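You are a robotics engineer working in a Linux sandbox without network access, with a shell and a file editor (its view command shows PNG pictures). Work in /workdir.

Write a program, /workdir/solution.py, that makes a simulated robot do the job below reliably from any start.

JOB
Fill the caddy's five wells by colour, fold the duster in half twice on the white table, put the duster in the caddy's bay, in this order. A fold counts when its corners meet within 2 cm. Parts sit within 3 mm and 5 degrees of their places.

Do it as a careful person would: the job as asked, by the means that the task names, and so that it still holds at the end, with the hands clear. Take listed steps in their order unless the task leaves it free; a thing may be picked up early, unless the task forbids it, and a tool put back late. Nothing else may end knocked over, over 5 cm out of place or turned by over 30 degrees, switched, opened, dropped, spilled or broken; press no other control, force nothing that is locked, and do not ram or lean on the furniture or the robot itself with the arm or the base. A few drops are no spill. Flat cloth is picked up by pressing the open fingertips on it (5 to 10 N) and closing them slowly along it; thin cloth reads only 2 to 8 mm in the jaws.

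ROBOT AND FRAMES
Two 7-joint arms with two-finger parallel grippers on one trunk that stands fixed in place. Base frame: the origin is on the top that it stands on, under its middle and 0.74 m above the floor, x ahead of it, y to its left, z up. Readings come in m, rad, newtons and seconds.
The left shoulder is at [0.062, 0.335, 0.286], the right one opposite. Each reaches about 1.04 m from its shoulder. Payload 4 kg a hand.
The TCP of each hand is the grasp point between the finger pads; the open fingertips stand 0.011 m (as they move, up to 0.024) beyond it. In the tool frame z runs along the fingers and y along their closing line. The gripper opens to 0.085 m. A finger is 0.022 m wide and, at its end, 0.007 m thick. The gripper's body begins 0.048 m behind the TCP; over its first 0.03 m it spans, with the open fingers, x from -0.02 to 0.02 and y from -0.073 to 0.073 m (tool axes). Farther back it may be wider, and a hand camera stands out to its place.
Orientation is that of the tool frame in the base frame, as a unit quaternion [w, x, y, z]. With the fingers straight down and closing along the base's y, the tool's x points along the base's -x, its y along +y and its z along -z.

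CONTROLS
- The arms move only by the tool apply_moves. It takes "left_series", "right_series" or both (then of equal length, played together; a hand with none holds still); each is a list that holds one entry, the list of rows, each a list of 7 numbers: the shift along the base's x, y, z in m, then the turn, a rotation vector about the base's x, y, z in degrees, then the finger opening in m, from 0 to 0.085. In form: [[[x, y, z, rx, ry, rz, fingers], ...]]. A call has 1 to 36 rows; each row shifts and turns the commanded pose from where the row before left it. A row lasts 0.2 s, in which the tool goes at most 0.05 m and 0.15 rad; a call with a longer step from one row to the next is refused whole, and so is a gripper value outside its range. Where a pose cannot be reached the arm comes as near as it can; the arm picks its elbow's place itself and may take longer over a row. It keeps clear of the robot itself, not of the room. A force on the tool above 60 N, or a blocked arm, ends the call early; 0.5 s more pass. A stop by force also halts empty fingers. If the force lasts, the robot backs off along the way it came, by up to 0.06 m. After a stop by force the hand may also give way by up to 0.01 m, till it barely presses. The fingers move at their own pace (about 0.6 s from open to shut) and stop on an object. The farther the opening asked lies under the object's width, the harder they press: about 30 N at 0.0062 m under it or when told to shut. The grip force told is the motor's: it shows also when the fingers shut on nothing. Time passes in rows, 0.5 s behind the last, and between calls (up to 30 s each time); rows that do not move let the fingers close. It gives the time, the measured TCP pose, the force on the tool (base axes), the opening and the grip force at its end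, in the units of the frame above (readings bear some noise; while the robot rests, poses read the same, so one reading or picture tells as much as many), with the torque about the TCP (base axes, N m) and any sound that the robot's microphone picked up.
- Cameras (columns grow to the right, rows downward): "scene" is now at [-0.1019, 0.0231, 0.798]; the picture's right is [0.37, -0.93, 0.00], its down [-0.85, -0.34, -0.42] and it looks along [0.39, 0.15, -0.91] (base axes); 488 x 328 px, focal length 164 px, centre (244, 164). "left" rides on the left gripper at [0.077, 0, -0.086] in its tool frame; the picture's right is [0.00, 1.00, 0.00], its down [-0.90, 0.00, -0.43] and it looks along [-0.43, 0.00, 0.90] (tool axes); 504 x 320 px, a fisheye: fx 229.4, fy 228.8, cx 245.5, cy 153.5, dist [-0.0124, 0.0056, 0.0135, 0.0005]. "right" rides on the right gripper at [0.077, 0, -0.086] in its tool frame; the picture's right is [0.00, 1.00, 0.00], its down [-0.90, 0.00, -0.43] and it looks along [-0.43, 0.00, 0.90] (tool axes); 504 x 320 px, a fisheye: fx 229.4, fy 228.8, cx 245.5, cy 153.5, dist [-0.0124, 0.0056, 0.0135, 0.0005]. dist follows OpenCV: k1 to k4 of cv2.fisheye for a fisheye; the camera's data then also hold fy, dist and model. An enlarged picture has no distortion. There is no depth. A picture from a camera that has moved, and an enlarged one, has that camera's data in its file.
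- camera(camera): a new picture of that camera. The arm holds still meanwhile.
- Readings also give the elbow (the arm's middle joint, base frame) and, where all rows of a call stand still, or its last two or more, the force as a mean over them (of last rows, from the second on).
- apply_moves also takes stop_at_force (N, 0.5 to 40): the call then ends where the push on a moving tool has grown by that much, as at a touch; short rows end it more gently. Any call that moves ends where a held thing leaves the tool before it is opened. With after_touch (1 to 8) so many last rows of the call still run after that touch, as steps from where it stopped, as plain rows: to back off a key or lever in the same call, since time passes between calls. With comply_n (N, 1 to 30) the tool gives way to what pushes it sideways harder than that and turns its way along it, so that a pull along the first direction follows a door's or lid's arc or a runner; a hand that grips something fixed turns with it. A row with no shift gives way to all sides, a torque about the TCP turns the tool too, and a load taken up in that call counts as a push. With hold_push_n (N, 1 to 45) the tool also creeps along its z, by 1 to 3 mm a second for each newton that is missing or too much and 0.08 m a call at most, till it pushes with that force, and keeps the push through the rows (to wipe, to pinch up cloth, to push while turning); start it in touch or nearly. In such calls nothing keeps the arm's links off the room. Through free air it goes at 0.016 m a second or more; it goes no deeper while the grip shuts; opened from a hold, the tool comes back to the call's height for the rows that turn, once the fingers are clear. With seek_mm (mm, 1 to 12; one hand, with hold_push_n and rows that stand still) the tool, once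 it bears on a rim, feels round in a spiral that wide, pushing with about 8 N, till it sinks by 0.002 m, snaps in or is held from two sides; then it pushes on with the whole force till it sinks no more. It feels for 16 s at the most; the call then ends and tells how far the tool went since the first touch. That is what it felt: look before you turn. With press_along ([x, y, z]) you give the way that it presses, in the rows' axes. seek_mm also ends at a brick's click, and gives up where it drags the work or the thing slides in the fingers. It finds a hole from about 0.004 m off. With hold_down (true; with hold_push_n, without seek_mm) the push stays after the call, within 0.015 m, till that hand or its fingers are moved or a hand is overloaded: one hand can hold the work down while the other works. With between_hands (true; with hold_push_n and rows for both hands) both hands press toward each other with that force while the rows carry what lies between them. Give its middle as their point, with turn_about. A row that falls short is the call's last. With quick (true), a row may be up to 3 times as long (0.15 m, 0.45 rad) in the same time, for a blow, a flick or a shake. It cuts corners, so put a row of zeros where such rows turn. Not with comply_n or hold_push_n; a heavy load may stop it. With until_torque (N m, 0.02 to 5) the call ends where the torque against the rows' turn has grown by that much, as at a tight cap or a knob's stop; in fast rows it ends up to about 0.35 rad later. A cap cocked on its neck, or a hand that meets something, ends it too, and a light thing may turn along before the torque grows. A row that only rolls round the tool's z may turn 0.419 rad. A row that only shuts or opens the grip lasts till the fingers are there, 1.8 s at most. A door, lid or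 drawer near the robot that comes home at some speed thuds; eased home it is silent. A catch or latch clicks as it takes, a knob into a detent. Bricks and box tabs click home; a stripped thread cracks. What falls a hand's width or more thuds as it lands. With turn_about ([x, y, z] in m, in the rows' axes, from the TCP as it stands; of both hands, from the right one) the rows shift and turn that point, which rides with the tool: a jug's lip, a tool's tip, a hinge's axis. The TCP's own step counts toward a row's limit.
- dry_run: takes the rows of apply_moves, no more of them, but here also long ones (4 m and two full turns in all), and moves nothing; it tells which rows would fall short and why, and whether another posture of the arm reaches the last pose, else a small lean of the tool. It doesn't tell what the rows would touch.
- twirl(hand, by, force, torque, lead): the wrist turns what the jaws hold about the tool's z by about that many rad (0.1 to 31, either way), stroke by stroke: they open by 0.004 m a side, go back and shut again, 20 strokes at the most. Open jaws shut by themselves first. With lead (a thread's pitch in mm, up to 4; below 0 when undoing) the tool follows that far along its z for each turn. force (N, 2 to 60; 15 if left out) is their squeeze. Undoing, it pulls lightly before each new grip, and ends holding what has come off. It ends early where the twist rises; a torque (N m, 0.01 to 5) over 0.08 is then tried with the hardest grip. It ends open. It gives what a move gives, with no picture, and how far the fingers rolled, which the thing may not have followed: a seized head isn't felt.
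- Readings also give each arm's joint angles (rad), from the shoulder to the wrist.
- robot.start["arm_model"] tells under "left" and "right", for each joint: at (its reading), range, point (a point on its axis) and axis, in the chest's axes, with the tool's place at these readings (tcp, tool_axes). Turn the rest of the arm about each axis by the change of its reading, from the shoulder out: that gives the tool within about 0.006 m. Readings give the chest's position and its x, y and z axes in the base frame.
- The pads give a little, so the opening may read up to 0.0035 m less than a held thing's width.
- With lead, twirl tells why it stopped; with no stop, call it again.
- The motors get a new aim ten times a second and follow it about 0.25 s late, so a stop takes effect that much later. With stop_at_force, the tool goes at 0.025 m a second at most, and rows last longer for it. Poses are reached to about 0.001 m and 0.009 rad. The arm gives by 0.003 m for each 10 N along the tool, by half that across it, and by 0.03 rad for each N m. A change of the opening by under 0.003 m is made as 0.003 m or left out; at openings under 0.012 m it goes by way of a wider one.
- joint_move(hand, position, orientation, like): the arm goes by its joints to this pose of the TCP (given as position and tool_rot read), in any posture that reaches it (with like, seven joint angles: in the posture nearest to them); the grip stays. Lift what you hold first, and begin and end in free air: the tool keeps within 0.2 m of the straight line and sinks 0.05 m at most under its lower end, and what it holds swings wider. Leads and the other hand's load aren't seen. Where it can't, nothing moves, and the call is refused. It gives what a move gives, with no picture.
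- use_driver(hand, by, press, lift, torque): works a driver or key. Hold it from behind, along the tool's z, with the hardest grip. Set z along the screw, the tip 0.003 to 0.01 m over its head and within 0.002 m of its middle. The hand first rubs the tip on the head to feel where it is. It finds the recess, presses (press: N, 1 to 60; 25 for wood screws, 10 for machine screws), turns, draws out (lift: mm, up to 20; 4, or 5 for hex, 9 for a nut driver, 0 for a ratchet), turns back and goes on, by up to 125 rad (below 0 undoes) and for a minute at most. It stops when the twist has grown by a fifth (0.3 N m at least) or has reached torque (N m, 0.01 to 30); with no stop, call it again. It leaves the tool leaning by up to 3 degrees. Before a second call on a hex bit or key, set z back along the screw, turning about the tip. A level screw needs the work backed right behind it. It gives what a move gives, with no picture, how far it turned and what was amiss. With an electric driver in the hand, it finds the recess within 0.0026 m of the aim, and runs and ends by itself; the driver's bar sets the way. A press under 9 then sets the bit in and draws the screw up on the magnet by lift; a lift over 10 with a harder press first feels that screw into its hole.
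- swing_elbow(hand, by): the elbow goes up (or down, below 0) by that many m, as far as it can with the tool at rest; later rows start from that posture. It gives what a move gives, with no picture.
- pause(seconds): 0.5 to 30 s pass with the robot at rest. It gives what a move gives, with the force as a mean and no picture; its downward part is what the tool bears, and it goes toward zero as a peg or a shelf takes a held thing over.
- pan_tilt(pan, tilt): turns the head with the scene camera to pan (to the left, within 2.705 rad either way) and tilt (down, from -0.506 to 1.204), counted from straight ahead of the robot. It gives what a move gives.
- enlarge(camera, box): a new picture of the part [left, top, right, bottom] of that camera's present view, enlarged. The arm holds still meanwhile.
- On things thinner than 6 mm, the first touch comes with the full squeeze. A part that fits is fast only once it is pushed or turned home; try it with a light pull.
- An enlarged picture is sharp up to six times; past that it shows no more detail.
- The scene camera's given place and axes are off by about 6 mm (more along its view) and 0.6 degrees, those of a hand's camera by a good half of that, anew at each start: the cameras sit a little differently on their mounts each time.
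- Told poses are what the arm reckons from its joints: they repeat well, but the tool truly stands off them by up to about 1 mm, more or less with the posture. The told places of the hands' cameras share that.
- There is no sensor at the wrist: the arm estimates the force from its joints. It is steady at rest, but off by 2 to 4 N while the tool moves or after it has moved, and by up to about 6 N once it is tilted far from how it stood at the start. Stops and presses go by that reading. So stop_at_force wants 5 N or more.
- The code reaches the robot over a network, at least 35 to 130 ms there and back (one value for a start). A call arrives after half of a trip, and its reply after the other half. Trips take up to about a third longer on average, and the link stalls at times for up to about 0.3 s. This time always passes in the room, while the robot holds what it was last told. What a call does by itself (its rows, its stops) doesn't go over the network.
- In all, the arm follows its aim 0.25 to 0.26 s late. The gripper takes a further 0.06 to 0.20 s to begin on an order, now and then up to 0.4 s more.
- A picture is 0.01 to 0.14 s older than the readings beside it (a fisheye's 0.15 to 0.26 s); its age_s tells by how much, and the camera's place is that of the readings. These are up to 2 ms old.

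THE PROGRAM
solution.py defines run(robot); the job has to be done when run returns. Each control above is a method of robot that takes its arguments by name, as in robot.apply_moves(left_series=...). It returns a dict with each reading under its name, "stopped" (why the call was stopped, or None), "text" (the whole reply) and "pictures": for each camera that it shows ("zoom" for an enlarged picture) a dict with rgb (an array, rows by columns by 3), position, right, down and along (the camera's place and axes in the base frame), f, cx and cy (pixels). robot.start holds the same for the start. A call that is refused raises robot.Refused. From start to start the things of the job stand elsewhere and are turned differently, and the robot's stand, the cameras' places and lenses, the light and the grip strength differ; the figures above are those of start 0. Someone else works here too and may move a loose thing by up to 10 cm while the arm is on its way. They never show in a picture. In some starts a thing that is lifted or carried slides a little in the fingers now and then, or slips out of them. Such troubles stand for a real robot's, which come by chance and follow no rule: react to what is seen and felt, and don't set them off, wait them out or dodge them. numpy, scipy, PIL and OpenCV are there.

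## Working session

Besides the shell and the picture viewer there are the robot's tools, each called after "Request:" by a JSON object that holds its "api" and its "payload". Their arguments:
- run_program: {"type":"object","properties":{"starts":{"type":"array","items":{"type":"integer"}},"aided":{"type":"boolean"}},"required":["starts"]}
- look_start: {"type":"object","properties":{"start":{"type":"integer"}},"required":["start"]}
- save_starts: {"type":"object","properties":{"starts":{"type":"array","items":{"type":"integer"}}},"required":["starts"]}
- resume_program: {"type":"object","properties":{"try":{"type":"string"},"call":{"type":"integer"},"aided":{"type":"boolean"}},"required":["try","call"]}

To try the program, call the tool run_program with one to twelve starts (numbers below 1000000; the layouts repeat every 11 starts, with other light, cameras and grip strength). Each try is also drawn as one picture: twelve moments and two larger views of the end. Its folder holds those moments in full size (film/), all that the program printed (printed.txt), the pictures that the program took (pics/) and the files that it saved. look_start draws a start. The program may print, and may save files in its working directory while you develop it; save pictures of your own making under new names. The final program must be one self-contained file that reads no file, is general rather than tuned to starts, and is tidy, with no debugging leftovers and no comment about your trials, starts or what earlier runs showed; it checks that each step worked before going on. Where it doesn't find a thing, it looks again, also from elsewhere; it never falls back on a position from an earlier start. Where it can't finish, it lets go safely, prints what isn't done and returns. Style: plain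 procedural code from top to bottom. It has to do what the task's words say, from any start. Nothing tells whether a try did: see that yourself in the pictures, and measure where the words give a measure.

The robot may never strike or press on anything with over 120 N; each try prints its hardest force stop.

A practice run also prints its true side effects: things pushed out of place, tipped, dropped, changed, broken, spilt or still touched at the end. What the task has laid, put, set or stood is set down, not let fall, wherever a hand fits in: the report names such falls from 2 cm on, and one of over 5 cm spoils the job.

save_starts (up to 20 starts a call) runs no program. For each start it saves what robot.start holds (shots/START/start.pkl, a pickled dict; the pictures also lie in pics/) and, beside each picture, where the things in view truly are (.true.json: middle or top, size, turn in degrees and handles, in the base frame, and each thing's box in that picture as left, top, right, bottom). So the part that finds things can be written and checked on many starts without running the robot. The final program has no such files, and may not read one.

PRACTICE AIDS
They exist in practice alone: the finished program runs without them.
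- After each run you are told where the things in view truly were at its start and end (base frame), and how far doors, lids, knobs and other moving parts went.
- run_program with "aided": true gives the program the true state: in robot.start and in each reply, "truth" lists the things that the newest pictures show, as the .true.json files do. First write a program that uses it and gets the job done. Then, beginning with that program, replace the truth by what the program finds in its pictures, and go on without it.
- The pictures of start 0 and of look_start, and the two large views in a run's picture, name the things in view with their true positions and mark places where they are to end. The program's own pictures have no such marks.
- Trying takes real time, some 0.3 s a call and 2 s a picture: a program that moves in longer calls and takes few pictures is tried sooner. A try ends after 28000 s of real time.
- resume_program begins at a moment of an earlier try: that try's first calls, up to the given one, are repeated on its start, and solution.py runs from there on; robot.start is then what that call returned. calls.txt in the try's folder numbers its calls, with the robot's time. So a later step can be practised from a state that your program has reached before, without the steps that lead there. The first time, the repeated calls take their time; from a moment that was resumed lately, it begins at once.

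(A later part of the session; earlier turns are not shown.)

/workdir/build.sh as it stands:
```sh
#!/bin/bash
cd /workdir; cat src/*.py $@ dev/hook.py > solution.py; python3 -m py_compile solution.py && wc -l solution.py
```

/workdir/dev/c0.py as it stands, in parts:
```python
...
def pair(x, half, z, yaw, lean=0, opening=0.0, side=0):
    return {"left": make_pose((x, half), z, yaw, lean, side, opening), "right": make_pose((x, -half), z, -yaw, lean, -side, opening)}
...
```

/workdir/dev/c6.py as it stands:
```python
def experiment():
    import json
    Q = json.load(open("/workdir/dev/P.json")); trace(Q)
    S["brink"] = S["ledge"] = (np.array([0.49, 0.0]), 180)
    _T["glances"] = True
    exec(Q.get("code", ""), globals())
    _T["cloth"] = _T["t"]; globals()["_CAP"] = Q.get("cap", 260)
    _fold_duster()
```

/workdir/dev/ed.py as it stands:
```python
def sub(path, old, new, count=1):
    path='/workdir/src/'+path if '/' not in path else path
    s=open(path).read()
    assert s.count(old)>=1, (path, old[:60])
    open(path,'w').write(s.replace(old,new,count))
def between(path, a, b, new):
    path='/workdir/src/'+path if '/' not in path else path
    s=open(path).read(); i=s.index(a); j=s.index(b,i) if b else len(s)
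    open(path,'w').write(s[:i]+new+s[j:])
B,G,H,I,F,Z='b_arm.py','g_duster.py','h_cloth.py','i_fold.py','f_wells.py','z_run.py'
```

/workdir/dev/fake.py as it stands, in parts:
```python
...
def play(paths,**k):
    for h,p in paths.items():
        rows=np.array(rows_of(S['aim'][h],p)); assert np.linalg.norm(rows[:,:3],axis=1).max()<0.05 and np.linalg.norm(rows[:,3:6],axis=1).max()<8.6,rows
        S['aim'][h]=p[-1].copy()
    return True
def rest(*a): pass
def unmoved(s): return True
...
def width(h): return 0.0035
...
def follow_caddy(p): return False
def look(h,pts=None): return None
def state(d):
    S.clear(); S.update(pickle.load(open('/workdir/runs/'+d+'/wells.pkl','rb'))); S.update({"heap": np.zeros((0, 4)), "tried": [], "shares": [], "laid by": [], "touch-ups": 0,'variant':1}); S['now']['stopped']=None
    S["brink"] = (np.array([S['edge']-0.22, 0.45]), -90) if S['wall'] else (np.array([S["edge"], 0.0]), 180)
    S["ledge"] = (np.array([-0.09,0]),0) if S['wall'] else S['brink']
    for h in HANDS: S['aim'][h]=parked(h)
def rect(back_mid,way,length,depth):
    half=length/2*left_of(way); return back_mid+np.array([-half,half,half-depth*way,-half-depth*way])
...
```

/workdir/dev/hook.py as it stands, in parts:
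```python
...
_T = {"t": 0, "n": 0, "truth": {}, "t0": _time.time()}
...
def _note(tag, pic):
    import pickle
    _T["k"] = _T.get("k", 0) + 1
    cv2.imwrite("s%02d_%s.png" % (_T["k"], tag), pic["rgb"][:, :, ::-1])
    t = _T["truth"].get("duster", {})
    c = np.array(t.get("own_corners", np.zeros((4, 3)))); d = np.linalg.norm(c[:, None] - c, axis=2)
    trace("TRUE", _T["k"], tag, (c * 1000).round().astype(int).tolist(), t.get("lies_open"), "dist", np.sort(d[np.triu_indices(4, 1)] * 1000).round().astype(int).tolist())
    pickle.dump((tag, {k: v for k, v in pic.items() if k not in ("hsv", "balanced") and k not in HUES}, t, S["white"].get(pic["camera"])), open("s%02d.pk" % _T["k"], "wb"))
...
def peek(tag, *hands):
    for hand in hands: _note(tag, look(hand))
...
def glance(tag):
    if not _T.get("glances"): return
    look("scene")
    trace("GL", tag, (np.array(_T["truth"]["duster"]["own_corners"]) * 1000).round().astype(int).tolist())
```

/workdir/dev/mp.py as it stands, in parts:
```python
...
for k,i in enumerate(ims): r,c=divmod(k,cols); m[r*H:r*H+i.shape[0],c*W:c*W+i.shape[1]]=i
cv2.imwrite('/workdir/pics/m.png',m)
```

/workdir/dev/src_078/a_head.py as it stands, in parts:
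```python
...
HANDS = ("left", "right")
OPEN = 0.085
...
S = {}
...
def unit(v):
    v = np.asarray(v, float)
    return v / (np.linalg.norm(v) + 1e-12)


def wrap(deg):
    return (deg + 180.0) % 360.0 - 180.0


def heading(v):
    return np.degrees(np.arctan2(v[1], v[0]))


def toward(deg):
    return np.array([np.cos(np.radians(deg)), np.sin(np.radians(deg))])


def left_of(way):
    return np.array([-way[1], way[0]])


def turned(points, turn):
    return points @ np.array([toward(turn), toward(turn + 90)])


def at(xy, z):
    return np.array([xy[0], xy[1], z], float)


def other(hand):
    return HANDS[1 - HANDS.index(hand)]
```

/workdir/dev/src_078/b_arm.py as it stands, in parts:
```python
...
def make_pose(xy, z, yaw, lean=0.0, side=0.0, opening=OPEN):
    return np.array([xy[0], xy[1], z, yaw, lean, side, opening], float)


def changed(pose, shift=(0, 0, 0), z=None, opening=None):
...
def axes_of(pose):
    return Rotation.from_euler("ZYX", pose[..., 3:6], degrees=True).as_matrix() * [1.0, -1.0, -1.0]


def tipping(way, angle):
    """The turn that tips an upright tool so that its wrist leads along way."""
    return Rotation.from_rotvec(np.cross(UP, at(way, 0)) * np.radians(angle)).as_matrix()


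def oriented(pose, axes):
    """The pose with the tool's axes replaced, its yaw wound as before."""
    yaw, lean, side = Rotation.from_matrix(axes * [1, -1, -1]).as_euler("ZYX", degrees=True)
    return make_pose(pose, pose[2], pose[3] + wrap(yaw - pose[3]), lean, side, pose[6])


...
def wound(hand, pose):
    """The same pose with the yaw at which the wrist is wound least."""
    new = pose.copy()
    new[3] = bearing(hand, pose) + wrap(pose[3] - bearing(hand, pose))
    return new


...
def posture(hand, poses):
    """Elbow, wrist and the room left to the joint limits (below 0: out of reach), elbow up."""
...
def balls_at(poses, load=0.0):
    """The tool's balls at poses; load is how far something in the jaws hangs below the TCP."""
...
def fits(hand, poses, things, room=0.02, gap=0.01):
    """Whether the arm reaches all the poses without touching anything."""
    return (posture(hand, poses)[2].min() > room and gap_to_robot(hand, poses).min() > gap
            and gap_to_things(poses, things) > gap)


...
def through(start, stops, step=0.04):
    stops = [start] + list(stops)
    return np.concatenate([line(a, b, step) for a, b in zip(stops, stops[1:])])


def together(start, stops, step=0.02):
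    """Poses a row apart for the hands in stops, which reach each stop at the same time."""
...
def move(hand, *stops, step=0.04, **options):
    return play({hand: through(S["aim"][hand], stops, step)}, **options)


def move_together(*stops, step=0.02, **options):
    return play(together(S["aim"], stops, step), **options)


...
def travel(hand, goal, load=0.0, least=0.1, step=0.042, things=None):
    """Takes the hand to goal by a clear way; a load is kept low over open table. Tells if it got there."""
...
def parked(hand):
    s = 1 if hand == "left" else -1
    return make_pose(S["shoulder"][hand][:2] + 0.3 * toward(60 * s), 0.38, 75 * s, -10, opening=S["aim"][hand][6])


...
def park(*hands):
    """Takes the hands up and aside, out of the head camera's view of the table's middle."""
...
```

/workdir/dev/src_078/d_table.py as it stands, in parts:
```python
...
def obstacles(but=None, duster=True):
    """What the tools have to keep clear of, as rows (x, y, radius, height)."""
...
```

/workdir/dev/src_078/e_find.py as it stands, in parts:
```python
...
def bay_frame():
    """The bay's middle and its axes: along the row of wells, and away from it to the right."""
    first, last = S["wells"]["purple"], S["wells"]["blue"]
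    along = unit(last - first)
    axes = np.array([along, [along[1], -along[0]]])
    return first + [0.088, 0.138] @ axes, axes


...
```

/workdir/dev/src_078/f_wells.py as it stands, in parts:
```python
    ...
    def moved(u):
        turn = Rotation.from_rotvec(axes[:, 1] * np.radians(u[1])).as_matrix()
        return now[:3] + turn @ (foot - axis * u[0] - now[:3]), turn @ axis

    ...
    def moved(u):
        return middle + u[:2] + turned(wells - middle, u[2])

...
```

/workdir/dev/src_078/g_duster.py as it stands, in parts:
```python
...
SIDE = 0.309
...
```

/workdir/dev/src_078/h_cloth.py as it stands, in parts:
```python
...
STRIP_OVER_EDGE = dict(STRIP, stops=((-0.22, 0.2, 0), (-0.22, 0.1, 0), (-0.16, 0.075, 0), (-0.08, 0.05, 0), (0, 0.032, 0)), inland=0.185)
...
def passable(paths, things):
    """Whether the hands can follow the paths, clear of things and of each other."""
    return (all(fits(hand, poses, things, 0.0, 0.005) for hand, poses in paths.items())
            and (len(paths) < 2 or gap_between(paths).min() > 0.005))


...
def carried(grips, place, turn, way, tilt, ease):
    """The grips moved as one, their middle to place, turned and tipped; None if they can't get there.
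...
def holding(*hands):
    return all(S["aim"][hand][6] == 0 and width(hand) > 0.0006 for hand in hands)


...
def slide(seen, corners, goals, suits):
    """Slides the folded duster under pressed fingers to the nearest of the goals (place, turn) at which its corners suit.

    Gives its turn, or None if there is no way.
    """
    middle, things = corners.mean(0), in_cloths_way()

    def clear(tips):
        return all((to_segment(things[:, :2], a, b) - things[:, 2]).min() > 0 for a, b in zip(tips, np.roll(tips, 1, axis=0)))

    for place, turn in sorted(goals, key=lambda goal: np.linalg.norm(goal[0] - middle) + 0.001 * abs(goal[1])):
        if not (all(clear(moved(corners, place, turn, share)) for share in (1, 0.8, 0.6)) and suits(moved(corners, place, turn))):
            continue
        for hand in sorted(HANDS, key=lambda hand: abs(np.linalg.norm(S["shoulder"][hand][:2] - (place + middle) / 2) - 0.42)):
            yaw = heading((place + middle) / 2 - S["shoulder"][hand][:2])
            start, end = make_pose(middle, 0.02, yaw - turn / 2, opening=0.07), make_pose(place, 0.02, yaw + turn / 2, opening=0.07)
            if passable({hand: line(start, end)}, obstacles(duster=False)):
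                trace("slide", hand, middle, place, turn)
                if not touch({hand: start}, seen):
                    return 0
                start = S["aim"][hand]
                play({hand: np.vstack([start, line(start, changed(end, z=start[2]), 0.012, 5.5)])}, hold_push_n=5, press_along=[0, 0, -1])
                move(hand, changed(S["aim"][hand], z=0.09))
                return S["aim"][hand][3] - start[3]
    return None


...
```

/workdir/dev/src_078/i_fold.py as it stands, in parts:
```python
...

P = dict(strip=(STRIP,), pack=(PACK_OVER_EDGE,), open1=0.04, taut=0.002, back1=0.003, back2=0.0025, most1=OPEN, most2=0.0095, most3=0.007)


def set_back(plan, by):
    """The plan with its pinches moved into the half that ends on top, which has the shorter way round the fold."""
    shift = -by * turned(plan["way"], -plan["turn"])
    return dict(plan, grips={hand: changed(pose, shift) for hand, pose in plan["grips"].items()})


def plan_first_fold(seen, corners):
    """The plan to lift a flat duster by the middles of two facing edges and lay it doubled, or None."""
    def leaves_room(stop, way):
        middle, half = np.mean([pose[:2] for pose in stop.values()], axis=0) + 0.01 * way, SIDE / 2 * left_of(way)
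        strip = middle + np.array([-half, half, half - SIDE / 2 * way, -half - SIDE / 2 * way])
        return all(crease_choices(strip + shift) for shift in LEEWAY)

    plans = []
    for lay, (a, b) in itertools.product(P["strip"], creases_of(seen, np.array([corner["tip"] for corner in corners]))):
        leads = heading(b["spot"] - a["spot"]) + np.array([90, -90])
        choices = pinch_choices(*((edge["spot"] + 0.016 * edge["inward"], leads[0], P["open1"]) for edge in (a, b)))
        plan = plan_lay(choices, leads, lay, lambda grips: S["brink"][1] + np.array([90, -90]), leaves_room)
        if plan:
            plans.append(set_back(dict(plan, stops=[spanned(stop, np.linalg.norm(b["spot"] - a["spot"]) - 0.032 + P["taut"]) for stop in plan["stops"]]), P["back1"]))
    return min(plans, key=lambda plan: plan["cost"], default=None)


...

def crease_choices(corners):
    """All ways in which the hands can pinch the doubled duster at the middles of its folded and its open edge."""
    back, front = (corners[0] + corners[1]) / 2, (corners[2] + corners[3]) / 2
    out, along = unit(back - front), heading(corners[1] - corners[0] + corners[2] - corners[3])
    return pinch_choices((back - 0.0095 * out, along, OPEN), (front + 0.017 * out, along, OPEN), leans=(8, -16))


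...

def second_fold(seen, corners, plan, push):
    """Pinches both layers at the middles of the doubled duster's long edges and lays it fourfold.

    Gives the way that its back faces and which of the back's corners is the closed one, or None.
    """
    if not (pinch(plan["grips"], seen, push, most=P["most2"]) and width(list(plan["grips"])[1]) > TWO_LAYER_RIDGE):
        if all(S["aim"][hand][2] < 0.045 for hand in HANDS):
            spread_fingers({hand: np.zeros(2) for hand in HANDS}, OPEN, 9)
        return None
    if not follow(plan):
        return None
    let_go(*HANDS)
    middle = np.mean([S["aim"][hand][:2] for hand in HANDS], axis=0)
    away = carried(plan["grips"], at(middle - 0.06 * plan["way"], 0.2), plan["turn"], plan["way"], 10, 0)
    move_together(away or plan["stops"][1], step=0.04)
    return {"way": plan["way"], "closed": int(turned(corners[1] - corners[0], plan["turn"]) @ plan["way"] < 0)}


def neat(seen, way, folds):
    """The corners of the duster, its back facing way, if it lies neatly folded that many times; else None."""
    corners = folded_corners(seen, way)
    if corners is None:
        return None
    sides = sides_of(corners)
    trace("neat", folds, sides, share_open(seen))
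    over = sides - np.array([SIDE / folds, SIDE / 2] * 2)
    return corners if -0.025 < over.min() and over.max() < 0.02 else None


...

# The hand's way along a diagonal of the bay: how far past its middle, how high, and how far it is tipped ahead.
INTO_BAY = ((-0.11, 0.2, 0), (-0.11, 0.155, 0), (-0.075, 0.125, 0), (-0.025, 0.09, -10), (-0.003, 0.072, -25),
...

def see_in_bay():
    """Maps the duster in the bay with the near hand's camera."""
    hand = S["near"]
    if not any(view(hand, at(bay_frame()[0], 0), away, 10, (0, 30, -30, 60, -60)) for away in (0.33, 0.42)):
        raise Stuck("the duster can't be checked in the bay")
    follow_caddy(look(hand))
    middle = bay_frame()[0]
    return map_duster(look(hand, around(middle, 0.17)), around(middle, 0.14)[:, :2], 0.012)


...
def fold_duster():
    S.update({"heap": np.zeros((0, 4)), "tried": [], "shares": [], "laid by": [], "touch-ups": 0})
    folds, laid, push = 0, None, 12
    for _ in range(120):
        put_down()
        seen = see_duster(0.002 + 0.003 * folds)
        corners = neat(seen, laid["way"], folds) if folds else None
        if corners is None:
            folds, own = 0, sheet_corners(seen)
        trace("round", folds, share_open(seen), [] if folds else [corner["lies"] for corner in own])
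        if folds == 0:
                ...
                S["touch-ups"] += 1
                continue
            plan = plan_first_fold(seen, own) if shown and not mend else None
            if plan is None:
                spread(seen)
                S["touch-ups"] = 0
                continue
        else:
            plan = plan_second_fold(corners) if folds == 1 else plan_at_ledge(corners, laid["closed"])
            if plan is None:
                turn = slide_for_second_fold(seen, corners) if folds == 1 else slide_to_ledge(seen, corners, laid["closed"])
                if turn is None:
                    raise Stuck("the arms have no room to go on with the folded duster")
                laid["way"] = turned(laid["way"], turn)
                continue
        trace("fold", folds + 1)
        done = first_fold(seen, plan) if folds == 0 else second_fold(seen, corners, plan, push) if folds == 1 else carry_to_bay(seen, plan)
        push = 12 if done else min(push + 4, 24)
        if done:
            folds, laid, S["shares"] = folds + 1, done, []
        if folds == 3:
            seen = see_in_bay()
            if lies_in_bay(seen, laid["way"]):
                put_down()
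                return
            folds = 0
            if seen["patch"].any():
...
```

```bash
cd /workdir; cat > /tmp/e1.py <<'EOF'
exec(open('/workdir/dev/ed.py').read())
between(I,'P = dict(strip=','def set_back','P = dict(strip=(STRIP_OVER_EDGE,), open1=0.04, taut=0.002, back1=0.003, most1=OPEN)\n\n\n')
between(I,'    def leaves_room(stop, way):','    plans = []','')
sub(I,'lambda grips: S["brink"][1] + np.array([90, -90]), leaves_room)','lambda grips: S["brink"][1] + np.array([90, -90]))')
between(I,'def crease_choices','def neat','''# The table's edge gives room for a finger under the cloth, so that a hand can take all its layers by their faces.
END_BITE, CORNER_BITE = 0.022, 0.031  # how far in from an edge and from a corner's tip the fingertips hold

# The fingertips' way from one end of the doubled duster to the other: its share, the height, and how far the hand is tipped back.
OVER_THE_FOLD = ((0.0, 0.02, 60), (0.055, 0.042, 45), (0.17, 0.072, 25), (0.34, 0.112, 10), (0.5, 0.135, 0), (0.64, 0.108, -10),
                 (0.77, 0.073, -20), (0.88, 0.043, -35), (0.96, 0.024, -45), (1.0, 0.012, -45))


def edgewise(spot, z, out, yaw, tilt, opening):
    """The pose, tipped so that its wrist leads along out, whose lower fingertip stands at spot and that height."""
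    pose, tip = make_pose(spot, z, yaw, opening=opening), tipping(out, tilt)
    pose = oriented(pose, tip @ axes_of(pose))
    pose[:3] -= tip @ at(np.sign(tilt) * out * opening / 2, 0.013 * (opening / OPEN) ** 2 - 0.024)
    return pose


def beyond_brink(points):
    return (S["brink"][0] - points[..., :2]) @ toward(S["brink"][1])


def at_brink(spot, out):
    """Where, on the line through spot along out, a fingertip that points back along it just clears the table's edge."""
    inland = toward(S["brink"][1])
    return spot + out * (0.006 + 0.011 * abs(out @ left_of(inland)) - beyond_brink(spot)) / max(-out @ inland, 0.1)


def clear_at_brink(hand, poses):
    """Whether the hand can take the poses, clear of things and, but for its fingers, of the table."""
    centres, radii = balls_at(poses)
    gaps = np.hypot(np.maximum(beyond_brink(centres), 0), np.maximum(centres[..., 2], 0)) - radii
    return gaps[:, 6:].min() > 0.004 and fits(hand, poses, obstacles(duster=False), 0.05)


def face_grips(edge, out, bite):
    """The ways to take by its faces, about bite deep, cloth whose edge stands out over the table's toward out."""
    spot = at_brink(edge, out)
    if -out @ toward(S["brink"][1]) < 0.7 or abs((edge - spot) @ out - bite) > 0.007:
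        return
    for hand, tilt, turn in itertools.product((S["near"], other(S["near"])), (65, 55), (90, -90)):
        yaw = wound(hand, edgewise(spot, 0, out, heading(out) + turn, tilt, 0))[3]
        reach = [edgewise(spot + off * out, z, out, yaw, tilt, 0.08) for off, z in ((0.045, 0.07), (0.045, -0.035), (0, -0.035), (0, 0.002))]
        if posture(hand, np.array(reach))[2].min() > 0.05 and clear_at_brink(hand, through(reach[0], reach[1:])):
            shut = np.array([edgewise(spot, 0.002, out, yaw, tilt, opening) for opening in (*np.linspace(0.07, 0.014, 7), 0)])
            if clear_at_brink(hand, shut):
                yield {"hand": hand, "spot": spot, "out": out, "yaw": yaw, "tilt": tilt, "reach": reach, "shut": shut}


def take_by_faces(seen, grip):
    """Makes the grip at the table's edge, if the duster still lies as seen; tells whether the jaws hold it."""
    hand = grip["hand"]
    park(other(hand))
    if not (travel(hand, grip["reach"][0]) and unmoved(seen)):
        return False
    if move(hand, *grip["reach"][1:], step=0.025):
        peek("under", hand)
        play({hand: grip["shut"]})
        rest(1.0)
        trace("taken", width(hand))
        peek("taken", hand)
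        if holding(hand):
            return True
    move(hand, changed(S["aim"][hand], opening=0.08), *grip["reach"][1::-1], step=0.025)
    return False


def slide_to_brink(seen, corners, edges, suits):
    """Slides the duster until one of the edges (place, way out, bite) stands over the table's and its corners suit.

    Gives its turn, or None if there is no way.
    """
    (brink, inland), goals = S["brink"], []
    for (edge, out, bite), aside, slant in itertools.product(edges, np.arange(-0.3, 0.31, 0.02), (0, -12, 12, -25, 25, -40, 40)):
        turn = wrap(inland + slant + 180 - heading(out))
        spot = at_brink(brink + aside * left_of(toward(inland)), turned(out, turn))
        goals.append((spot + turned(corners.mean(0) - edge + bite * out, turn), turn, 0.004 * abs(slant)))
    return slide(seen, corners, goals, suits)


def ends_of_strip(corners):
    """The two ends of the doubled duster, each as the place to hold it, the way out and the bite."""
    ends = 0.55 * corners[[2, 3]] + 0.45 * corners[[1, 0]]
    return [(ends[k], unit(ends[k] - ends[1 - k]), END_BITE) for k in (0, 1)]


def plan_second_fold(corners, least_tilt=25):
    """The grip on the doubled duster's end at the table's edge and the stops that lay it on the other end, or None."""
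    ends = ends_of_strip(corners)
    turn = wrap(heading(corners[1] - corners[2]) + heading(corners[0] - corners[3]) - 2 * heading(ends[0][1]) - 180)
    for (end, far), most in itertools.product((ends, ends[::-1]), range(45, least_tilt - 1, -10)):
        for grip in face_grips(*end):
            span = far[0] + end[0] - 2 * grip["spot"]
            stops = [edgewise(grip["spot"] + share * span, z, turned(grip["out"], share * turn), grip["yaw"] + share * turn,
                              np.clip(tilt, -most, grip["tilt"]), 0.0) for share, z, tilt in OVER_THE_FOLD]
            opened = edgewise(grip["spot"] + span, OVER_THE_FOLD[-1][1], turned(grip["out"], turn), grip["yaw"] + turn, -most, 0.016)
            off = changed(opened, -0.04 * axes_of(opened)[:, 2])
            if clear_at_brink(grip["hand"], through(grip["shut"][-1], stops + [opened, off])):
                return dict(grip, stops=stops, release=[opened] * 3 + [off], most=most,
                            closed=int((corners[0] - corners[3]) @ left_of(grip["out"]) > 0))
    return None


def second_fold(seen, plan):
    """Lays one end of the doubled duster on the other.

    Gives the way that its back then faces and which of the back's corners is the closed one, or None.
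    """
    hand = plan["hand"]
    trace("second", hand, plan["spot"], plan["out"], plan["most"], plan["stops"][-1])
    if not take_by_faces(seen, plan):
        return None
    for part in (plan["stops"][:5], plan["stops"][5:8], plan["stops"][8:]):
        if not (move(hand, *part, step=0.015) and holding(hand)):
            return None
        glance("over")
        side_peek()
    move(hand, *plan["release"], step=0.012)
    return {"way": plan["out"], "closed": plan["closed"]}


''')
between(I,"# The hand's way along a diagonal of the bay",'def see_in_bay','''# The fingertips' way up from the table's edge: how far out, how high, and how far the hand is tipped.
FROM_BRINK = ((0.0, 0.03, 60), (-0.015, 0.08, 45), (-0.05, 0.14, 25), (-0.11, 0.215, 0))
# The hand's way along a diagonal of the bay: how far past its middle, how high, and how far it is tipped ahead.
ONTO_BAY = ((-0.1, 0.245, 0), (-0.095, 0.205, 10), (-0.04, 0.17, 20), (0.02, 0.115, 35), (0.06, 0.065, 45), (0.094, 0.044, 45))


def free_corner(corners, closed):
    """The pack's four free corners, as the place to hold them, the way out and the bite."""
    out = unit(unit(corners[closed - 1] - corners[closed]) + unit(corners[closed - 3] - corners[closed]))
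    return corners[closed - 2], out, CORNER_BITE


def ways_in_bay(pose, out):
    """The stops by which the hand, from which the pack hangs in pose with its top face toward -out, lays it in the bay."""
    hand, (middle, (along, away)) = S["near"], bay_frame()
    options = []
    for way in (unit(away + along), unit(away - along), unit(along - away), unit(-along - away)):
        turn = wound(hand, make_pose(middle, 0.1, pose[3] + heading(way) - heading(out)))[3] - pose[3]
        stops = [carried({hand: pose}, at(middle + ahead * way, z), turn, way, tilt, 20) for ahead, z, tilt in ONTO_BAY]
        if None not in stops and passable(together(stops[0], stops[1:]), obstacles(duster=False)):
            options.append((abs(turn) + 200 * (way @ away < 0), way, stops))
    return min(options, key=lambda option: option[0])[1:] if options else (None, None)


def plan_carry(corners, closed):
    """The grip on the pack's free corners at the table's edge and the stops that lift it, or None."""
    for grip in face_grips(*free_corner(corners, closed)):
        hand, out = grip["hand"], grip["out"]
        lift = [edgewise(grip["spot"] + off * out, z, out, grip["yaw"], min(grip["tilt"], tilt), 0.0) for off, z, tilt in FROM_BRINK]
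        if hand == S["near"] and clear_at_brink(hand, through(grip["shut"][-1], lift)) and ways_in_bay(lift[-1], out)[1]:
            return dict(grip, lift=lift)
    return None


def carry_to_bay(seen, plan):
    """Takes the pack by its free corners and lays it in the bay; gives the way that they face, or None."""
    hand, out = S["near"], plan["out"]
    if not take_by_faces(seen, plan):
        return None
    move(hand, *plan["lift"], step=0.015)
    for _ in range(3):
        (way, stops), before, things = ways_in_bay(plan["lift"][-1], out), bay_frame()[0], obstacles(duster=False)
        things[:, 2] += 0.07 * (things[:, 3] < 0.5)
        if not (stops and holding(hand) and travel(hand, stops[0][hand], load=0.215, least=0.24, step=0.025, things=things)):
            return None
        rest()
        trace("over the bay", way, width(hand), stops[-1][hand])
        peek("over", "scene")
        if not follow_caddy(look(hand)) or np.linalg.norm(bay_frame()[0] - before) < 0.005:
            break
    if not (holding(hand) and move_together(*stops[1:], step=0.015)):
        return None
    peek("laid", hand)
    last = changed(S["aim"][hand], opening=0.022)
    off = changed(last, -0.04 * axes_of(last)[:, 2])
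    move(hand, last, last, last, off, make_pose(off, 0.13, off[3], opening=0.022), step=0.015)
    return {"way": way}


''')
between(I,'            plan = plan_second_fold(corners) if folds == 1','                if turn is None:','''            plan = plan_second_fold(corners) if folds == 1 else plan_carry(corners, laid["closed"])
            if plan is None:
                if folds == 1:
                    turn = slide_to_brink(seen, corners, ends_of_strip(corners), lambda tips: plan_second_fold(tips, 35))
                else:
                    turn = slide_to_brink(seen, corners, [free_corner(corners, laid["closed"])], lambda tips: plan_carry(tips, laid["closed"]))
''')
sub(I,'second_fold(seen, corners, plan, push)','second_fold(seen, plan)')
sub(I,'        push = 12 if done else min(push + 4, 24)\n','')
sub(I,'folds, laid, push = 0, None, 12','folds, laid = 0, None')
sub(H,'to the nearest of the goals (place, turn) at','to the nearest of the goals (place, turn, extra cost) at')
sub(H,'for place, turn in sorted(goals, key=lambda goal: np.linalg.norm(goal[0] - middle) + 0.001 * abs(goal[1])):','for place, turn, _ in sorted(goals, key=lambda goal: np.linalg.norm(goal[0] - middle) + 0.001 * abs(goal[1]) + goal[2]):')
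EOF
python3 /tmp/e1.py
cat >> dev/hook.py <<'EOF'
def side_peek():
    if _T.get("glances"): _note("mid", look("scene", [[x, y, z] for x in (0.1, 0.55) for y in (-0.3, 0.3) for z in (0, 0.1)]))
EOF
echo 'def side_peek(): pass' >> dev/fake.py
cat > dev/q6.py <<'EOF'
exec(open('/workdir/dev/fake.py').read())
def creases_of(seen,tips):
    m=[{"spot":(a+b)/2,"inward":left_of(unit(b-a))} for a,b in zip(tips,np.roll(tips,-1,axis=0))]
    return sorted(zip(m,m[2:]),key=lambda pair: abs(pair[0]["inward"][0]))
rec={}
def trace(*a):
    print('   ',*a); rec[a[0]]=a[1:]
for d in sys.argv[1:]:
    state(d); print(d,S['edge'],S['wall'],bay_frame())
    way=toward(S['brink'][1]); t0=time.time()
    sheet=rect(S['brink'][0]+0.335*way,way,SIDE,SIDE)
    plan=plan_first_fold(None,[{'tip':t} for t in sheet]); print(' fold1',plan and len(plan['stops']),round(time.time()-t0,1)); t0=time.time()
    if not plan: continue
    print([{h:p[3:6].round().tolist() for h,p in s.items()} for s in plan['stops']])
    mid=np.mean([p[:2] for p in plan['stops'][-1].values()],axis=0)
    strip=rect(mid+0.01*plan['way'],plan['way'],SIDE,SIDE/2)
    turn=slide_to_brink(None, strip, ends_of_strip(strip), lambda tips: plan_second_fold(tips, 35)); print(' slide',turn,round(time.time()-t0,1)); t0=time.time()
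    if turn is None: continue
    strip=moved(strip,*rec['slide'][2:]); park(*HANDS)
    plan=plan_second_fold(strip); print(' fold2',plan['hand'],plan['most'],[p.round(2).tolist() for p in plan['stops'][::3]],round(time.time()-t0,1)); t0=time.time()
    done=second_fold(None,plan); park(*HANDS)
    pack=rect(strip.mean(0),done['way'],SIDE/2,SIDE/2)
    if S['wall']: continue
    for closed in (0,1):
        for h in HANDS: S['aim'][h]=parked(h)
        turn=slide_to_brink(None, pack, [free_corner(pack, closed)], lambda tips: plan_carry(tips, closed)); print(' slide',turn,round(time.time()-t0,1)); t0=time.time()
        if turn is None: continue
        tips=moved(pack,*rec['slide'][2:]); plan=plan_carry(tips,closed); print(plan['reach'][-1],plan['lift'][-1]); park(*HANDS)
        print(carry_to_bay(None,plan),round(time.time()-t0,1))
EOF
cat dev/tv.py | head -20; ./build.sh dev/resume.py dev/c6.py; python3 dev/q6.py 074_start25 074_start26 074_start27 072_start13
```

```text
exec(open('/workdir/dev/lib.py').read())
S["edge"]=0.6; S["wall"]=True
def draw(seen,t,cs,label,size=380):
    p=seen['pic']; mid=seen['places'][seen['patch']].mean(0)
    places=square(mid,0.22,0.44/size)
    im=np.dstack([from_above(p,p['balanced'][...,k],places,0.002) for k in range(3)]); im=(np.clip(im,0,1)*255).astype(np.uint8).copy()
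    px=lambda q: tuple(int(round(v)) for v in ((np.asarray(q)[:2]-places[0,0])/(0.44/size))[::-1])
    for k,q in enumerate(t.get('own_corners',[])): cv2.circle(im,px(q),6,(0,140,0),1); cv2.putText(im,str(k),(px(q)[0]+6,px(q)[1]+12),0,0.4,(0,120,0),1)
    for c in cs or []:
        cv2.line(im,px(c['tip']),px(c['tip']+c['inward']*c['depth']),(0,0,255),1); cv2.putText(im,'%d'%(c['clear']*100),px(c['tip']-0.012*c['inward']),0,0.4,(0,0,255),1)
    cv2.putText(im,label,(3,14),0,0.45,(0,0,0),1)
    return im
if __name__=='__main__':
    ims=[]; d=sys.argv[2]
    for k in range(int(sys.argv[3]),int(sys.argv[4])+1):
        p,t=loadpk('/workdir/runs/%s/s%02d.pk'%(d,k))
        spots=MAP[duster_patch(p,MAP,0.002)]
        if len(spots)<50: continue
        seen=map_duster(p,spots,0.002); cs=[c for c in find_corners(seen) if c['clear']>0.6]
        ims.append(draw(seen,t,cs,'%d %.2f'%(k,t.get('lies_open',0))))
2755 solution.py
074_start25 0.43750000000000033 False (array([0.27 , 0.527]), array([[-0.001,  1.   ],
       [ 1.   ,  0.001]]))
    plan 0.25167164338124015 0.0 [-1. -0.] [ 0.253 -0.   ] {'right': array([90., 10.,  0.]), 'left': array([-90.,  10.,   0.])}
    plan 0.29198552658565624 -90.0 [-1. -0.] [ 0.253 -0.   ] {'left': array([-0.,  0.,  0.]), 'right': array([-0.,  0.,  0.])}
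 fold1 6 0.1
[{'left': [-90.0, 10.0, 0.0], 'right': [90.0, 10.0, 0.0]}, {'left': [-90.0, 10.0, 0.0], 'right': [90.0, 10.0, 0.0]}, {'left': [-90.0, 10.0, 0.0], 'right': [90.0, 10.0, 0.0]}, {'left': [-90.0, 10.0, 0.0], 'right': [90.0, 10.0, 0.0]}, {'left': [-90.0, 10.0, 0.0], 'right': [90.0, 10.0, 0.0]}, {'left': [-90.0, 10.0, 0.0], 'right': [90.0, 10.0, 0.0]}]
    slide left [ 0.32 -0.  ] [0.344 0.008] 50.0
 slide 50.0 1.2
 fold2 right 35 [[0.47, -0.08, 0.03, 50.0, 0.0, 60.0, 0.0], [0.38, -0.02, 0.14, 50.0, 0.0, 10.0, 0.0], [0.29, 0.07, 0.1, 50.0, 0.0, -20.0, 0.0], [0.24, 0.11, 0.03, 50.0, 0.0, -35.0, 0.0]] 0.0
    second right [ 0.451 -0.071] [ 0.766 -0.643] 35 [  0.237   0.108   0.032  50.      0.    -35.      0.   ]
    taken 0.0035
    slide left [0.285 0.058] [0.377 0.052] -70.0
 slide -70.0 0.2
[  0.437   0.08    0.042 115.      0.     55.      0.08 ] [  0.348   0.038   0.239 115.      0.      0.      0.   ]
    taken 0.0035
    over the bay [0.706 0.708] 0.0035 [  0.337   0.593   0.044 135.051   0.     45.      0.   ]
{'way': array([0.706, 0.708])} 0.6
    slide left [0.285 0.058] [0.377 0.052] -160.0
 slide -160.0 0.8
[  0.437   0.08    0.042 115.      0.     55.      0.08 ] [  0.348   0.038   0.239 115.      0.      0.      0.   ]
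    taken 0.0035
    over the bay [0.706 0.708] 0.0035 [  0.337   0.593   0.044 135.051   0.     45.      0.   ]
{'way': array([0.706, 0.708])} 0.5
074_start26 0.4900000000000003 False (array([0.321, 0.581]), array([[ 0.005,  1.   ],
       [ 1.   , -0.005]]))
    plan 0.2505013901187121 0.0 [-1. -0.] [ 0.305 -0.   ] {'right': array([90.,  0.,  0.]), 'left': array([-90.,   0.,   0.])}
    plan 0.29028073687358 -90.0 [-1. -0.] [ 0.305 -0.   ] {'left': array([0., 0., 0.]), 'right': array([0., 0., 0.])}
 fold1 6 0.1
[{'left': [-90.0, 0.0, 0.0], 'right': [90.0, 0.0, 0.0]}, {'left': [-90.0, 0.0, 0.0], 'right': [90.0, 0.0, 0.0]}, {'left': [-90.0, 0.0, 0.0], 'right': [90.0, 0.0, 0.0]}, {'left': [-90.0, 0.0, 0.0], 'right': [90.0, 0.0, 0.0]}, {'left': [-90.0, 0.0, 0.0], 'right': [90.0, 0.0, 0.0]}, {'left': [-90.0, 0.0, 0.0], 'right': [90.0, 0.0, 0.0]}]
    slide left [ 0.372 -0.   ] [0.397 0.008] 50.0
 slide 49.99999999999999 0.9
 fold2 right 35 [[0.52, -0.08, 0.03, 50.0, 0.0, 55.0, 0.0], [0.44, -0.02, 0.14, 50.0, 0.0, 10.0, 0.0], [0.34, 0.07, 0.1, 50.0, -0.0, -20.0, 0.0], [0.29, 0.11, 0.03, 50.0, -0.0, -35.0, 0.0]] 0.0
    second right [ 0.503 -0.071] [ 0.766 -0.643] 35 [  0.29    0.108   0.032  50.     -0.    -35.      0.   ]
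    taken 0.0035
    slide left [0.337 0.058] [0.443 0.061] -55.0
 slide -55.00000000000001 0.4
[  0.493   0.103   0.042 -50.      0.    -55.      0.08 ] [  0.419   0.04    0.239 -50.      0.      0.      0.   ]
    taken 0.0035
    over the bay [0.711 0.703] 0.0035 [  0.388   0.647   0.044 -45.31    0.    -45.      0.   ]
{'way': array([0.711, 0.703])} 0.4
    slide left [0.337 0.058] [0.443 0.061] -145.0
 slide -145.0 0.9
[  0.493   0.103   0.042 -50.      0.    -55.      0.08 ] [  0.419   0.04    0.239 -50.      0.      0.      0.   ]
    taken 0.0035
    over the bay [0.711 0.703] 0.0035 [  0.388   0.647   0.044 -45.31    0.    -45.      0.   ]
{'way': array([0.711, 0.703])} 0.4
074_start27 0.4400000000000003 False (array([0.272, 0.523]), array([[ 0.009,  1.   ],
       [ 1.   , -0.009]]))
    plan 0.2517392256093102 0.0 [-1. -0.] [ 0.255 -0.   ] {'right': array([90., 10.,  0.]), 'left': array([-90.,  10.,   0.])}
    plan 0.29190481434092774 90.0 [-1. -0.] [ 0.255 -0.   ] {'right': array([0., 0., 0.]), 'left': array([0., 0., 0.])}
 fold1 6 0.1
[{'left': [-90.0, 10.0, -0.0], 'right': [90.0, 10.0, -0.0]}, {'left': [-90.0, 10.0, -0.0], 'right': [90.0, 10.0, -0.0]}, {'left': [-90.0, 10.0, -0.0], 'right': [90.0, 10.0, -0.0]}, {'left': [-90.0, 10.0, -0.0], 'right': [90.0, 10.0, -0.0]}, {'left': [-90.0, 10.0, -0.0], 'right': [90.0, 10.0, -0.0]}, {'left': [-90.0, 10.0, -0.0], 'right': [90.0, 10.0, -0.0]}]
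    slide left [ 0.322 -0.   ] [0.327 0.064] 65.0
 slide 65.0 1.1
 fold2 right 35 [[0.47, 0.01, 0.03, 65.0, 0.0, 55.0, 0.0], [0.37, 0.05, 0.14, 65.0, 0.0, 10.0, 0.0], [0.26, 0.1, 0.1, 65.0, 0.0, -20.0, 0.0], [0.2, 0.13, 0.03, 65.0, 0.0, -35.0, 0.0]] 0.0
    second right [0.451 0.015] [ 0.906 -0.423] 35 [  0.198   0.133   0.032  65.      0.    -35.      0.   ]
    taken 0.0035
    slide left [0.257 0.097] [0.38  0.092] -85.0
 slide -85.0 0.2
[  0.439   0.12    0.042 115.      0.     55.      0.08 ] [  0.351   0.078   0.239 115.      0.      0.      0.   ]
    taken 0.0035
    over the bay [0.714 0.7  ] 0.0035 [  0.339   0.589   0.044 134.458  -0.     45.      0.   ]
{'way': array([0.714, 0.7  ])} 0.7
    slide left [0.257 0.097] [0.38  0.092] -175.0
 slide -175.0 1.1
[  0.439   0.12    0.042 115.     -0.     55.      0.08 ] [  0.351   0.078   0.239 115.      0.      0.      0.   ]
    taken 0.0035
    over the bay [0.714 0.7  ] 0.0035 [  0.339   0.589   0.044 134.458  -0.     45.      0.   ]
{'way': array([0.714, 0.7  ])} 0.7
072_start13 0.6100000000000004 True (array([ 0.076, -0.571]), array([[-0.007, -1.   ],
       [-1.   ,  0.007]]))
    no plan 4 48
    no plan 0 0
 fold1 None 0.1
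```

```bash
cd /workdir; cat > /tmp/e2.py <<'EOF'
exec(open('/workdir/dev/ed.py').read())
between(I,'def edgewise','def beyond_brink','''def edgewise(spot, z, yaw, lean, out, tilt, opening):
    """The pose of that yaw and lean, tipped so that its wrist leads along out, whose lower fingertip stands at spot and z."""
    pose, tip = make_pose(spot, z, yaw, lean, opening=opening), tipping(out, tilt)
    pose = oriented(pose, tip @ axes_of(pose))
    pose[:3] -= tip @ at(np.sign(tilt) * out * opening / 2, 0) + (0.024 - 0.013 * (opening / OPEN) ** 2) * axes_of(pose)[:, 2]
    return pose


''')
EOF
python3 /tmp/e2.py; ./build.sh; cat > /tmp/scan.py <<'EOF'
exec(open('/workdir/dev/fake.py').read())
def trace(*a): pass
for d in sys.argv[1:]:
    state(d); brink,inland=S['brink']; out=-toward(inland); print(d,S['edge'],S['wall'])
    for aside in np.arange(-0.2,0.21,0.04):
        spot=at_brink(brink+aside*left_of(toward(inland)),out); res=[]
        for hand,turn,lean in itertools.product(HANDS,(90,-90),(-30,-15,0,15,30)):
            yaw=wound(hand,edgewise(spot,0,heading(out)+turn,lean,out,0,0))[3]
            best=None
            for tilt in (65,55):
                reach=[edgewise(spot+off*out,z,yaw,lean,out,tilt,0.08) for off,z in ((0.045,0.07),(0.045,-0.035),(0,-0.035),(0,0.002))]
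                if not clear_at_brink(hand,through(reach[0],reach[1:])): continue
                for most in (45,35,25,15):
                    stops=[edgewise(spot-share*0.266*out,z,yaw,lean,out,np.clip(t,-most,tilt),0) for share,z,t in OVER_THE_FOLD]
                    if clear_at_brink(hand,through(stops[0],stops[1:])): best=(tilt,most); break
                if best: break
            if best: res.append('%s%+d/%d:%d,%d'%(hand[0],turn,lean,*best))
        print(spot.round(2),' '.join(res))
EOF
python3 /tmp/scan.py 074_start25 074_start26 072_start13 072_start19
```

```text
2701 solution.py
074_start25 0.43750000000000033 False
[0.44 0.2 ] 
[0.44 0.16] 
[0.44 0.12] 
[0.44 0.08] 
[0.44 0.04] 
[ 0.44 -0.  ] 
[ 0.44 -0.04] 
[ 0.44 -0.08] 
[ 0.44 -0.12] 
[ 0.44 -0.16] 
[ 0.44 -0.2 ] 
074_start26 0.4900000000000003 False
[0.5 0.2] 
[0.5  0.16] 
[0.5  0.12] 
[0.5  0.08] 
[0.5  0.04] 
[ 0.5 -0. ] 
[ 0.5  -0.04] 
[ 0.5  -0.08] 
[ 0.5  -0.12] 
[ 0.5  -0.16] 
[ 0.5 -0.2] 
072_start13 0.6100000000000004 True
[0.19 0.46] l-90/15:65,45 l-90/30:65,45
[0.23 0.46] l-90/15:65,45 l-90/30:65,45
[0.27 0.46] l-90/0:65,45 l-90/15:65,45 l-90/30:65,45
[0.31 0.46] l-90/0:65,45 l-90/15:65,45 l-90/30:65,45
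[0.35 0.46] l-90/0:65,45 l-90/15:65,45 l-90/30:65,45
[0.39 0.46] l-90/-15:65,45 l-90/0:65,45 l-90/15:65,45
[0.43 0.46] l-90/-15:65,45 l-90/0:65,45 l-90/15:65,45
[0.47 0.46] l-90/-15:65,45 l-90/0:65,45
[0.51 0.46] l-90/-15:65,45
[0.55 0.46] 
[0.59 0.46] 
072_start19 0.6050000000000004 True
[0.19 0.46] l-90/15:65,45 l-90/30:65,45
[0.23 0.46] l-90/15:65,45 l-90/30:65,45
[0.27 0.46] l-90/0:65,45 l-90/15:65,45 l-90/30:65,45
[0.31 0.46] l-90/0:65,45 l-90/15:65,45 l-90/30:65,45
[0.35 0.46] l-90/0:65,45 l-90/15:65,45 l-90/30:65,45
[0.39 0.46] l-90/-15:65,45 l-90/0:65,45 l-90/15:65,45
[0.43 0.46] l-90/-15:65,45 l-90/0:65,45 l-90/15:65,45
[0.47 0.46] l-90/-15:65,45 l-90/0:65,45
[0.51 0.46] l-90/-15:65,45
[0.55 0.46] 
[0.59 0.46] 
```

```bash
cd /workdir; cat > /tmp/scan.py <<'EOF'
exec(open('/workdir/dev/fake.py').read())
def trace(*a): pass
for d in sys.argv[1:]:
  state(d); brink,inland=S['brink']
  for slant in (0,12,24):
    out=-toward(inland+slant); print(d,S['edge'],S['wall'],slant)
    for aside in np.arange(-0.2,0.21,0.04):
        spot=at_brink(brink+aside*left_of(toward(inland)),out); res=[]
        for hand,turn,lean in itertools.product(HANDS,(90,-90),(-30,-15,0,15,30)):
            yaw=wound(hand,edgewise(spot,0,heading(out)+turn,lean,out,0,0))[3]
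            best=None
            for tilt in (65,55,45,35):
                reach=[edgewise(spot+off*out,z,yaw,lean,out,tilt,0.08) for off,z in ((0.032,0.05),(0.032,-0.035),(0,-0.035),(0,0.002))]
                if not clear_at_brink(hand,through(reach[0],reach[1:])): continue
                for most in (45,35,25,15,0):
                    stops=[edgewise(spot-share*0.266*out,z,yaw,lean,out,np.clip(t,-most,tilt),0) for share,z,t in OVER_THE_FOLD]
                    if clear_at_brink(hand,through(stops[0],stops[1:])): best=(tilt,most); break
                break
            if best: res.append('%s%+d/%d:%d,%d'%(hand[0],turn,lean,*best))
        if res: print(spot.round(2),' '.join(res))
EOF
python3 /tmp/scan.py 074_start25 074_start26
```

```text
074_start25 0.43750000000000033 False 0
[0.44 0.2 ] l-90/30:45,15
[0.44 0.16] l-90/15:45,0 l-90/30:35,15 r+90/-15:35,15 r-90/15:35,0
[0.44 0.12] l-90/15:45,15 l-90/30:35,15 r-90/30:55,0
[0.44 0.08] l-90/15:35,15 l-90/30:35,25 r+90/0:35,15 r-90/30:55,0
[0.44 0.04] l+90/0:45,0 l-90/0:45,15 l-90/15:35,15 r+90/0:35,15
[ 0.44 -0.  ] l+90/0:45,0 l-90/0:45,15 l-90/15:35,15 r+90/0:45,15 r+90/15:35,15 r-90/0:45,0
[ 0.44 -0.04] l-90/0:35,15 r+90/0:45,15 r+90/15:35,15 r-90/0:45,0
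[ 0.44 -0.08] l+90/30:55,0 l-90/0:35,15 r+90/15:35,15 r+90/30:35,25
[ 0.44 -0.12] l+90/30:55,0 r+90/15:45,15 r+90/30:35,15
[ 0.44 -0.16] l+90/15:35,0 l-90/-15:35,15 r+90/15:45,0 r+90/30:35,15
[ 0.44 -0.2 ] r+90/30:45,15
074_start25 0.43750000000000033 False 12
[0.45 0.2 ] l-90/15:45,25 l-90/30:45,25
[0.45 0.16] l-90/15:45,25 l-90/30:35,35 r-90/30:35,0
[0.45 0.12] l-90/0:55,15 l-90/15:45,25 l-90/30:35,35 r-90/30:35,0
[0.45 0.08] l-90/0:45,15 l-90/15:45,25 l-90/30:35,35
[0.45 0.04] l-90/0:45,15 l-90/15:35,25 r+90/0:35,15 r-90/0:35,0
[0.45 0.  ] l-90/-15:55,15 l-90/0:45,25 l-90/15:35,25 r+90/0:35,0 r-90/0:35,0
[ 0.45 -0.04] l-90/-15:55,15 l-90/0:45,25 r+90/15:35,15
[ 0.45 -0.08] l-90/-15:55,15 l-90/0:35,25 r+90/15:35,15
[ 0.45 -0.12] l-90/-15:45,15 l-90/0:35,25 r+90/15:45,0
[ 0.45 -0.16] l-90/-15:45,25
[ 0.45 -0.2 ] l-90/-15:35,15
074_start25 0.43750000000000033 False 24
[0.45 0.2 ] l-90/0:55,25 l-90/15:45,35 l-90/30:45,45
[0.45 0.16] l-90/0:55,25 l-90/15:45,35 l-90/30:35,45
[0.45 0.12] l-90/-15:65,15 l-90/0:55,25 l-90/15:45,45 l-90/30:35,45
[0.45 0.08] l-90/-15:65,15 l-90/0:55,25 l-90/15:45,45 l-90/30:35,25
[0.45 0.04] l-90/-15:65,15 l-90/0:55,25 l-90/15:45,35
[0.45 0.  ] l-90/-15:65,15 l-90/0:55,35 l-90/15:45,25
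[ 0.45 -0.04] l-90/-15:65,25 l-90/0:55,35 l-90/15:35,15 r+90/15:35,0 r-90/-15:35,0
[ 0.45 -0.08] l-90/-15:65,25 l-90/0:45,15
[ 0.45 -0.12] l-90/-15:65,25 l-90/0:45,15
[ 0.45 -0.16] l-90/-15:55,15 l-90/0:35,0
[ 0.45 -0.2 ] l-90/-30:65,15 l-90/-15:55,0
074_start26 0.4900000000000003 False 0
[0.5 0.2] l-90/15:35,0 l-90/30:35,25
[0.5  0.16] l-90/15:35,15 l-90/30:35,25 r+90/-30:35,0 r-90/30:35,0
[0.5  0.12] l-90/15:35,25 r-90/30:35,0
[0.5  0.08] l+90/0:35,0 l-90/0:35,15 l-90/15:35,25 r-90/30:45,0
[0.5  0.04] l+90/0:35,0 l-90/0:35,25 r-90/30:45,0
[ 0.5 -0. ] l+90/0:35,0 l-90/0:35,25 r+90/0:35,25 r-90/0:35,0
[ 0.5  -0.04] l+90/30:45,0 r+90/0:35,25 r-90/0:35,0
[ 0.5  -0.08] l+90/30:45,0 r+90/0:35,15 r+90/15:35,25 r-90/0:35,0
[ 0.5  -0.12] l+90/30:35,0 r+90/15:35,25
[ 0.5  -0.16] l+90/30:35,0 l-90/-30:35,0 r+90/15:35,15 r+90/30:35,25
[ 0.5 -0.2] r+90/15:35,0 r+90/30:35,25
074_start26 0.4900000000000003 False 12
[0.5 0.2] l-90/15:35,35 l-90/30:35,45
[0.5  0.16] l-90/15:35,35
[0.5  0.12] l+90/0:45,0 l-90/0:45,25 l-90/15:35,35
[0.5  0.08] l-90/0:45,25 l-90/15:35,35 r-90/30:35,0
[0.5  0.04] l-90/0:35,25
[0.5 0. ] l-90/-15:45,25 l-90/0:35,35
[ 0.5  -0.04] l-90/-15:45,25 l-90/0:35,35 r+90/0:35,0 r-90/0:35,0
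[ 0.5  -0.08] l-90/-15:45,25 r+90/15:35,15 r-90/-15:35,0
[ 0.5  -0.12] l-90/-15:35,35 r+90/15:35,0 r-90/-15:35,0
[ 0.5  -0.16] l-90/-15:35,35
074_start26 0.4900000000000003 False 24
[0.5 0.2] l-90/0:45,35 l-90/15:35,45 l-90/30:35,45
[0.5  0.16] l-90/0:45,35 l-90/15:35,45
[0.5  0.12] l-90/-15:55,25 l-90/0:45,35 l-90/15:35,45
[0.5  0.08] l-90/-15:65,25 l-90/0:45,45 l-90/15:35,45
[0.5  0.04] l-90/-15:65,25 l-90/0:45,45 l-90/15:35,35
[0.5 0. ] l-90/-15:55,35 l-90/0:45,45 r-90/30:35,0
[ 0.5  -0.04] l-90/-15:55,35 l-90/0:35,35 r-90/30:35,0
[ 0.5  -0.08] l-90/-15:55,35 l-90/0:35,25 r+90/15:35,0 r-90/-15:35,0 r-90/30:35,0
[ 0.5  -0.12] l-90/-15:45,35 r-90/30:35,0
[ 0.5  -0.16] l-90/-30:65,35 l-90/-15:45,15 r-90/30:35,0
[ 0.5 -0.2] l-90/-30:65,25 l-90/-15:35,15 r-90/30:35,0
```

```bash
cd /workdir; ls runs/074_start26/pics | head -8; python3 - <<'EOF'
exec(open('/workdir/dev/fake.py').read())
import glob,json
ims=[]
for d in ['074_start25','074_start26','074_start27','074_start28','074_start29','074_start31','074_start33','074_start34','072_start13','072_start19']:
    state(d); print(d,S['edge'],S['wall'],S['leaflet'],S['near'])
    p=S['lens']['scene']; im=cv2.resize(p['rgb'][:,:,::-1],None,fx=0.95,fy=0.95)
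    cv2.putText(im,d,(3,14),0,0.5,(0,0,255),1); ims.append(im)
h=min(i.shape[0] for i in ims); w=min(i.shape[1] for i in ims); ims=[i[:h,:w] for i in ims]
ims=[ims[k] for k in (0,1,2,3,4,5,6,8,9)]
cv2.imwrite('/workdir/pics/m.png',np.vstack([np.hstack(ims[k:k+3]) for k in (0,3,6)]))
EOF
```

```text
000_left.json
000_left.png
000_right.json
000_right.png
000_scene.json
000_scene.png
010_scene.json
010_scene.png
074_start25 0.43750000000000033 False [-0.115  0.397 -7.528] left
074_start26 0.4900000000000003 False [-0.075  0.389 -0.284] left
074_start27 0.4400000000000003 False [-0.118  0.317 -4.943] left
074_start28 0.4400000000000003 False [-0.12   0.373  5.382] left
074_start29 0.43750000000000033 False [-0.136  0.264 -1.225] left
074_start31 0.49500000000000033 False [-0.014  0.49   5.96 ] left
074_start33 0.44250000000000034 False [-0.134  0.463 -7.532] left
074_start34 0.4925000000000004 False [ -0.057   0.363 -12.163] left
072_start13 0.6100000000000004 True [  0.42   -0.353 188.353] right
072_start19 0.6050000000000004 True [  0.393  -0.445 189.954] right
```

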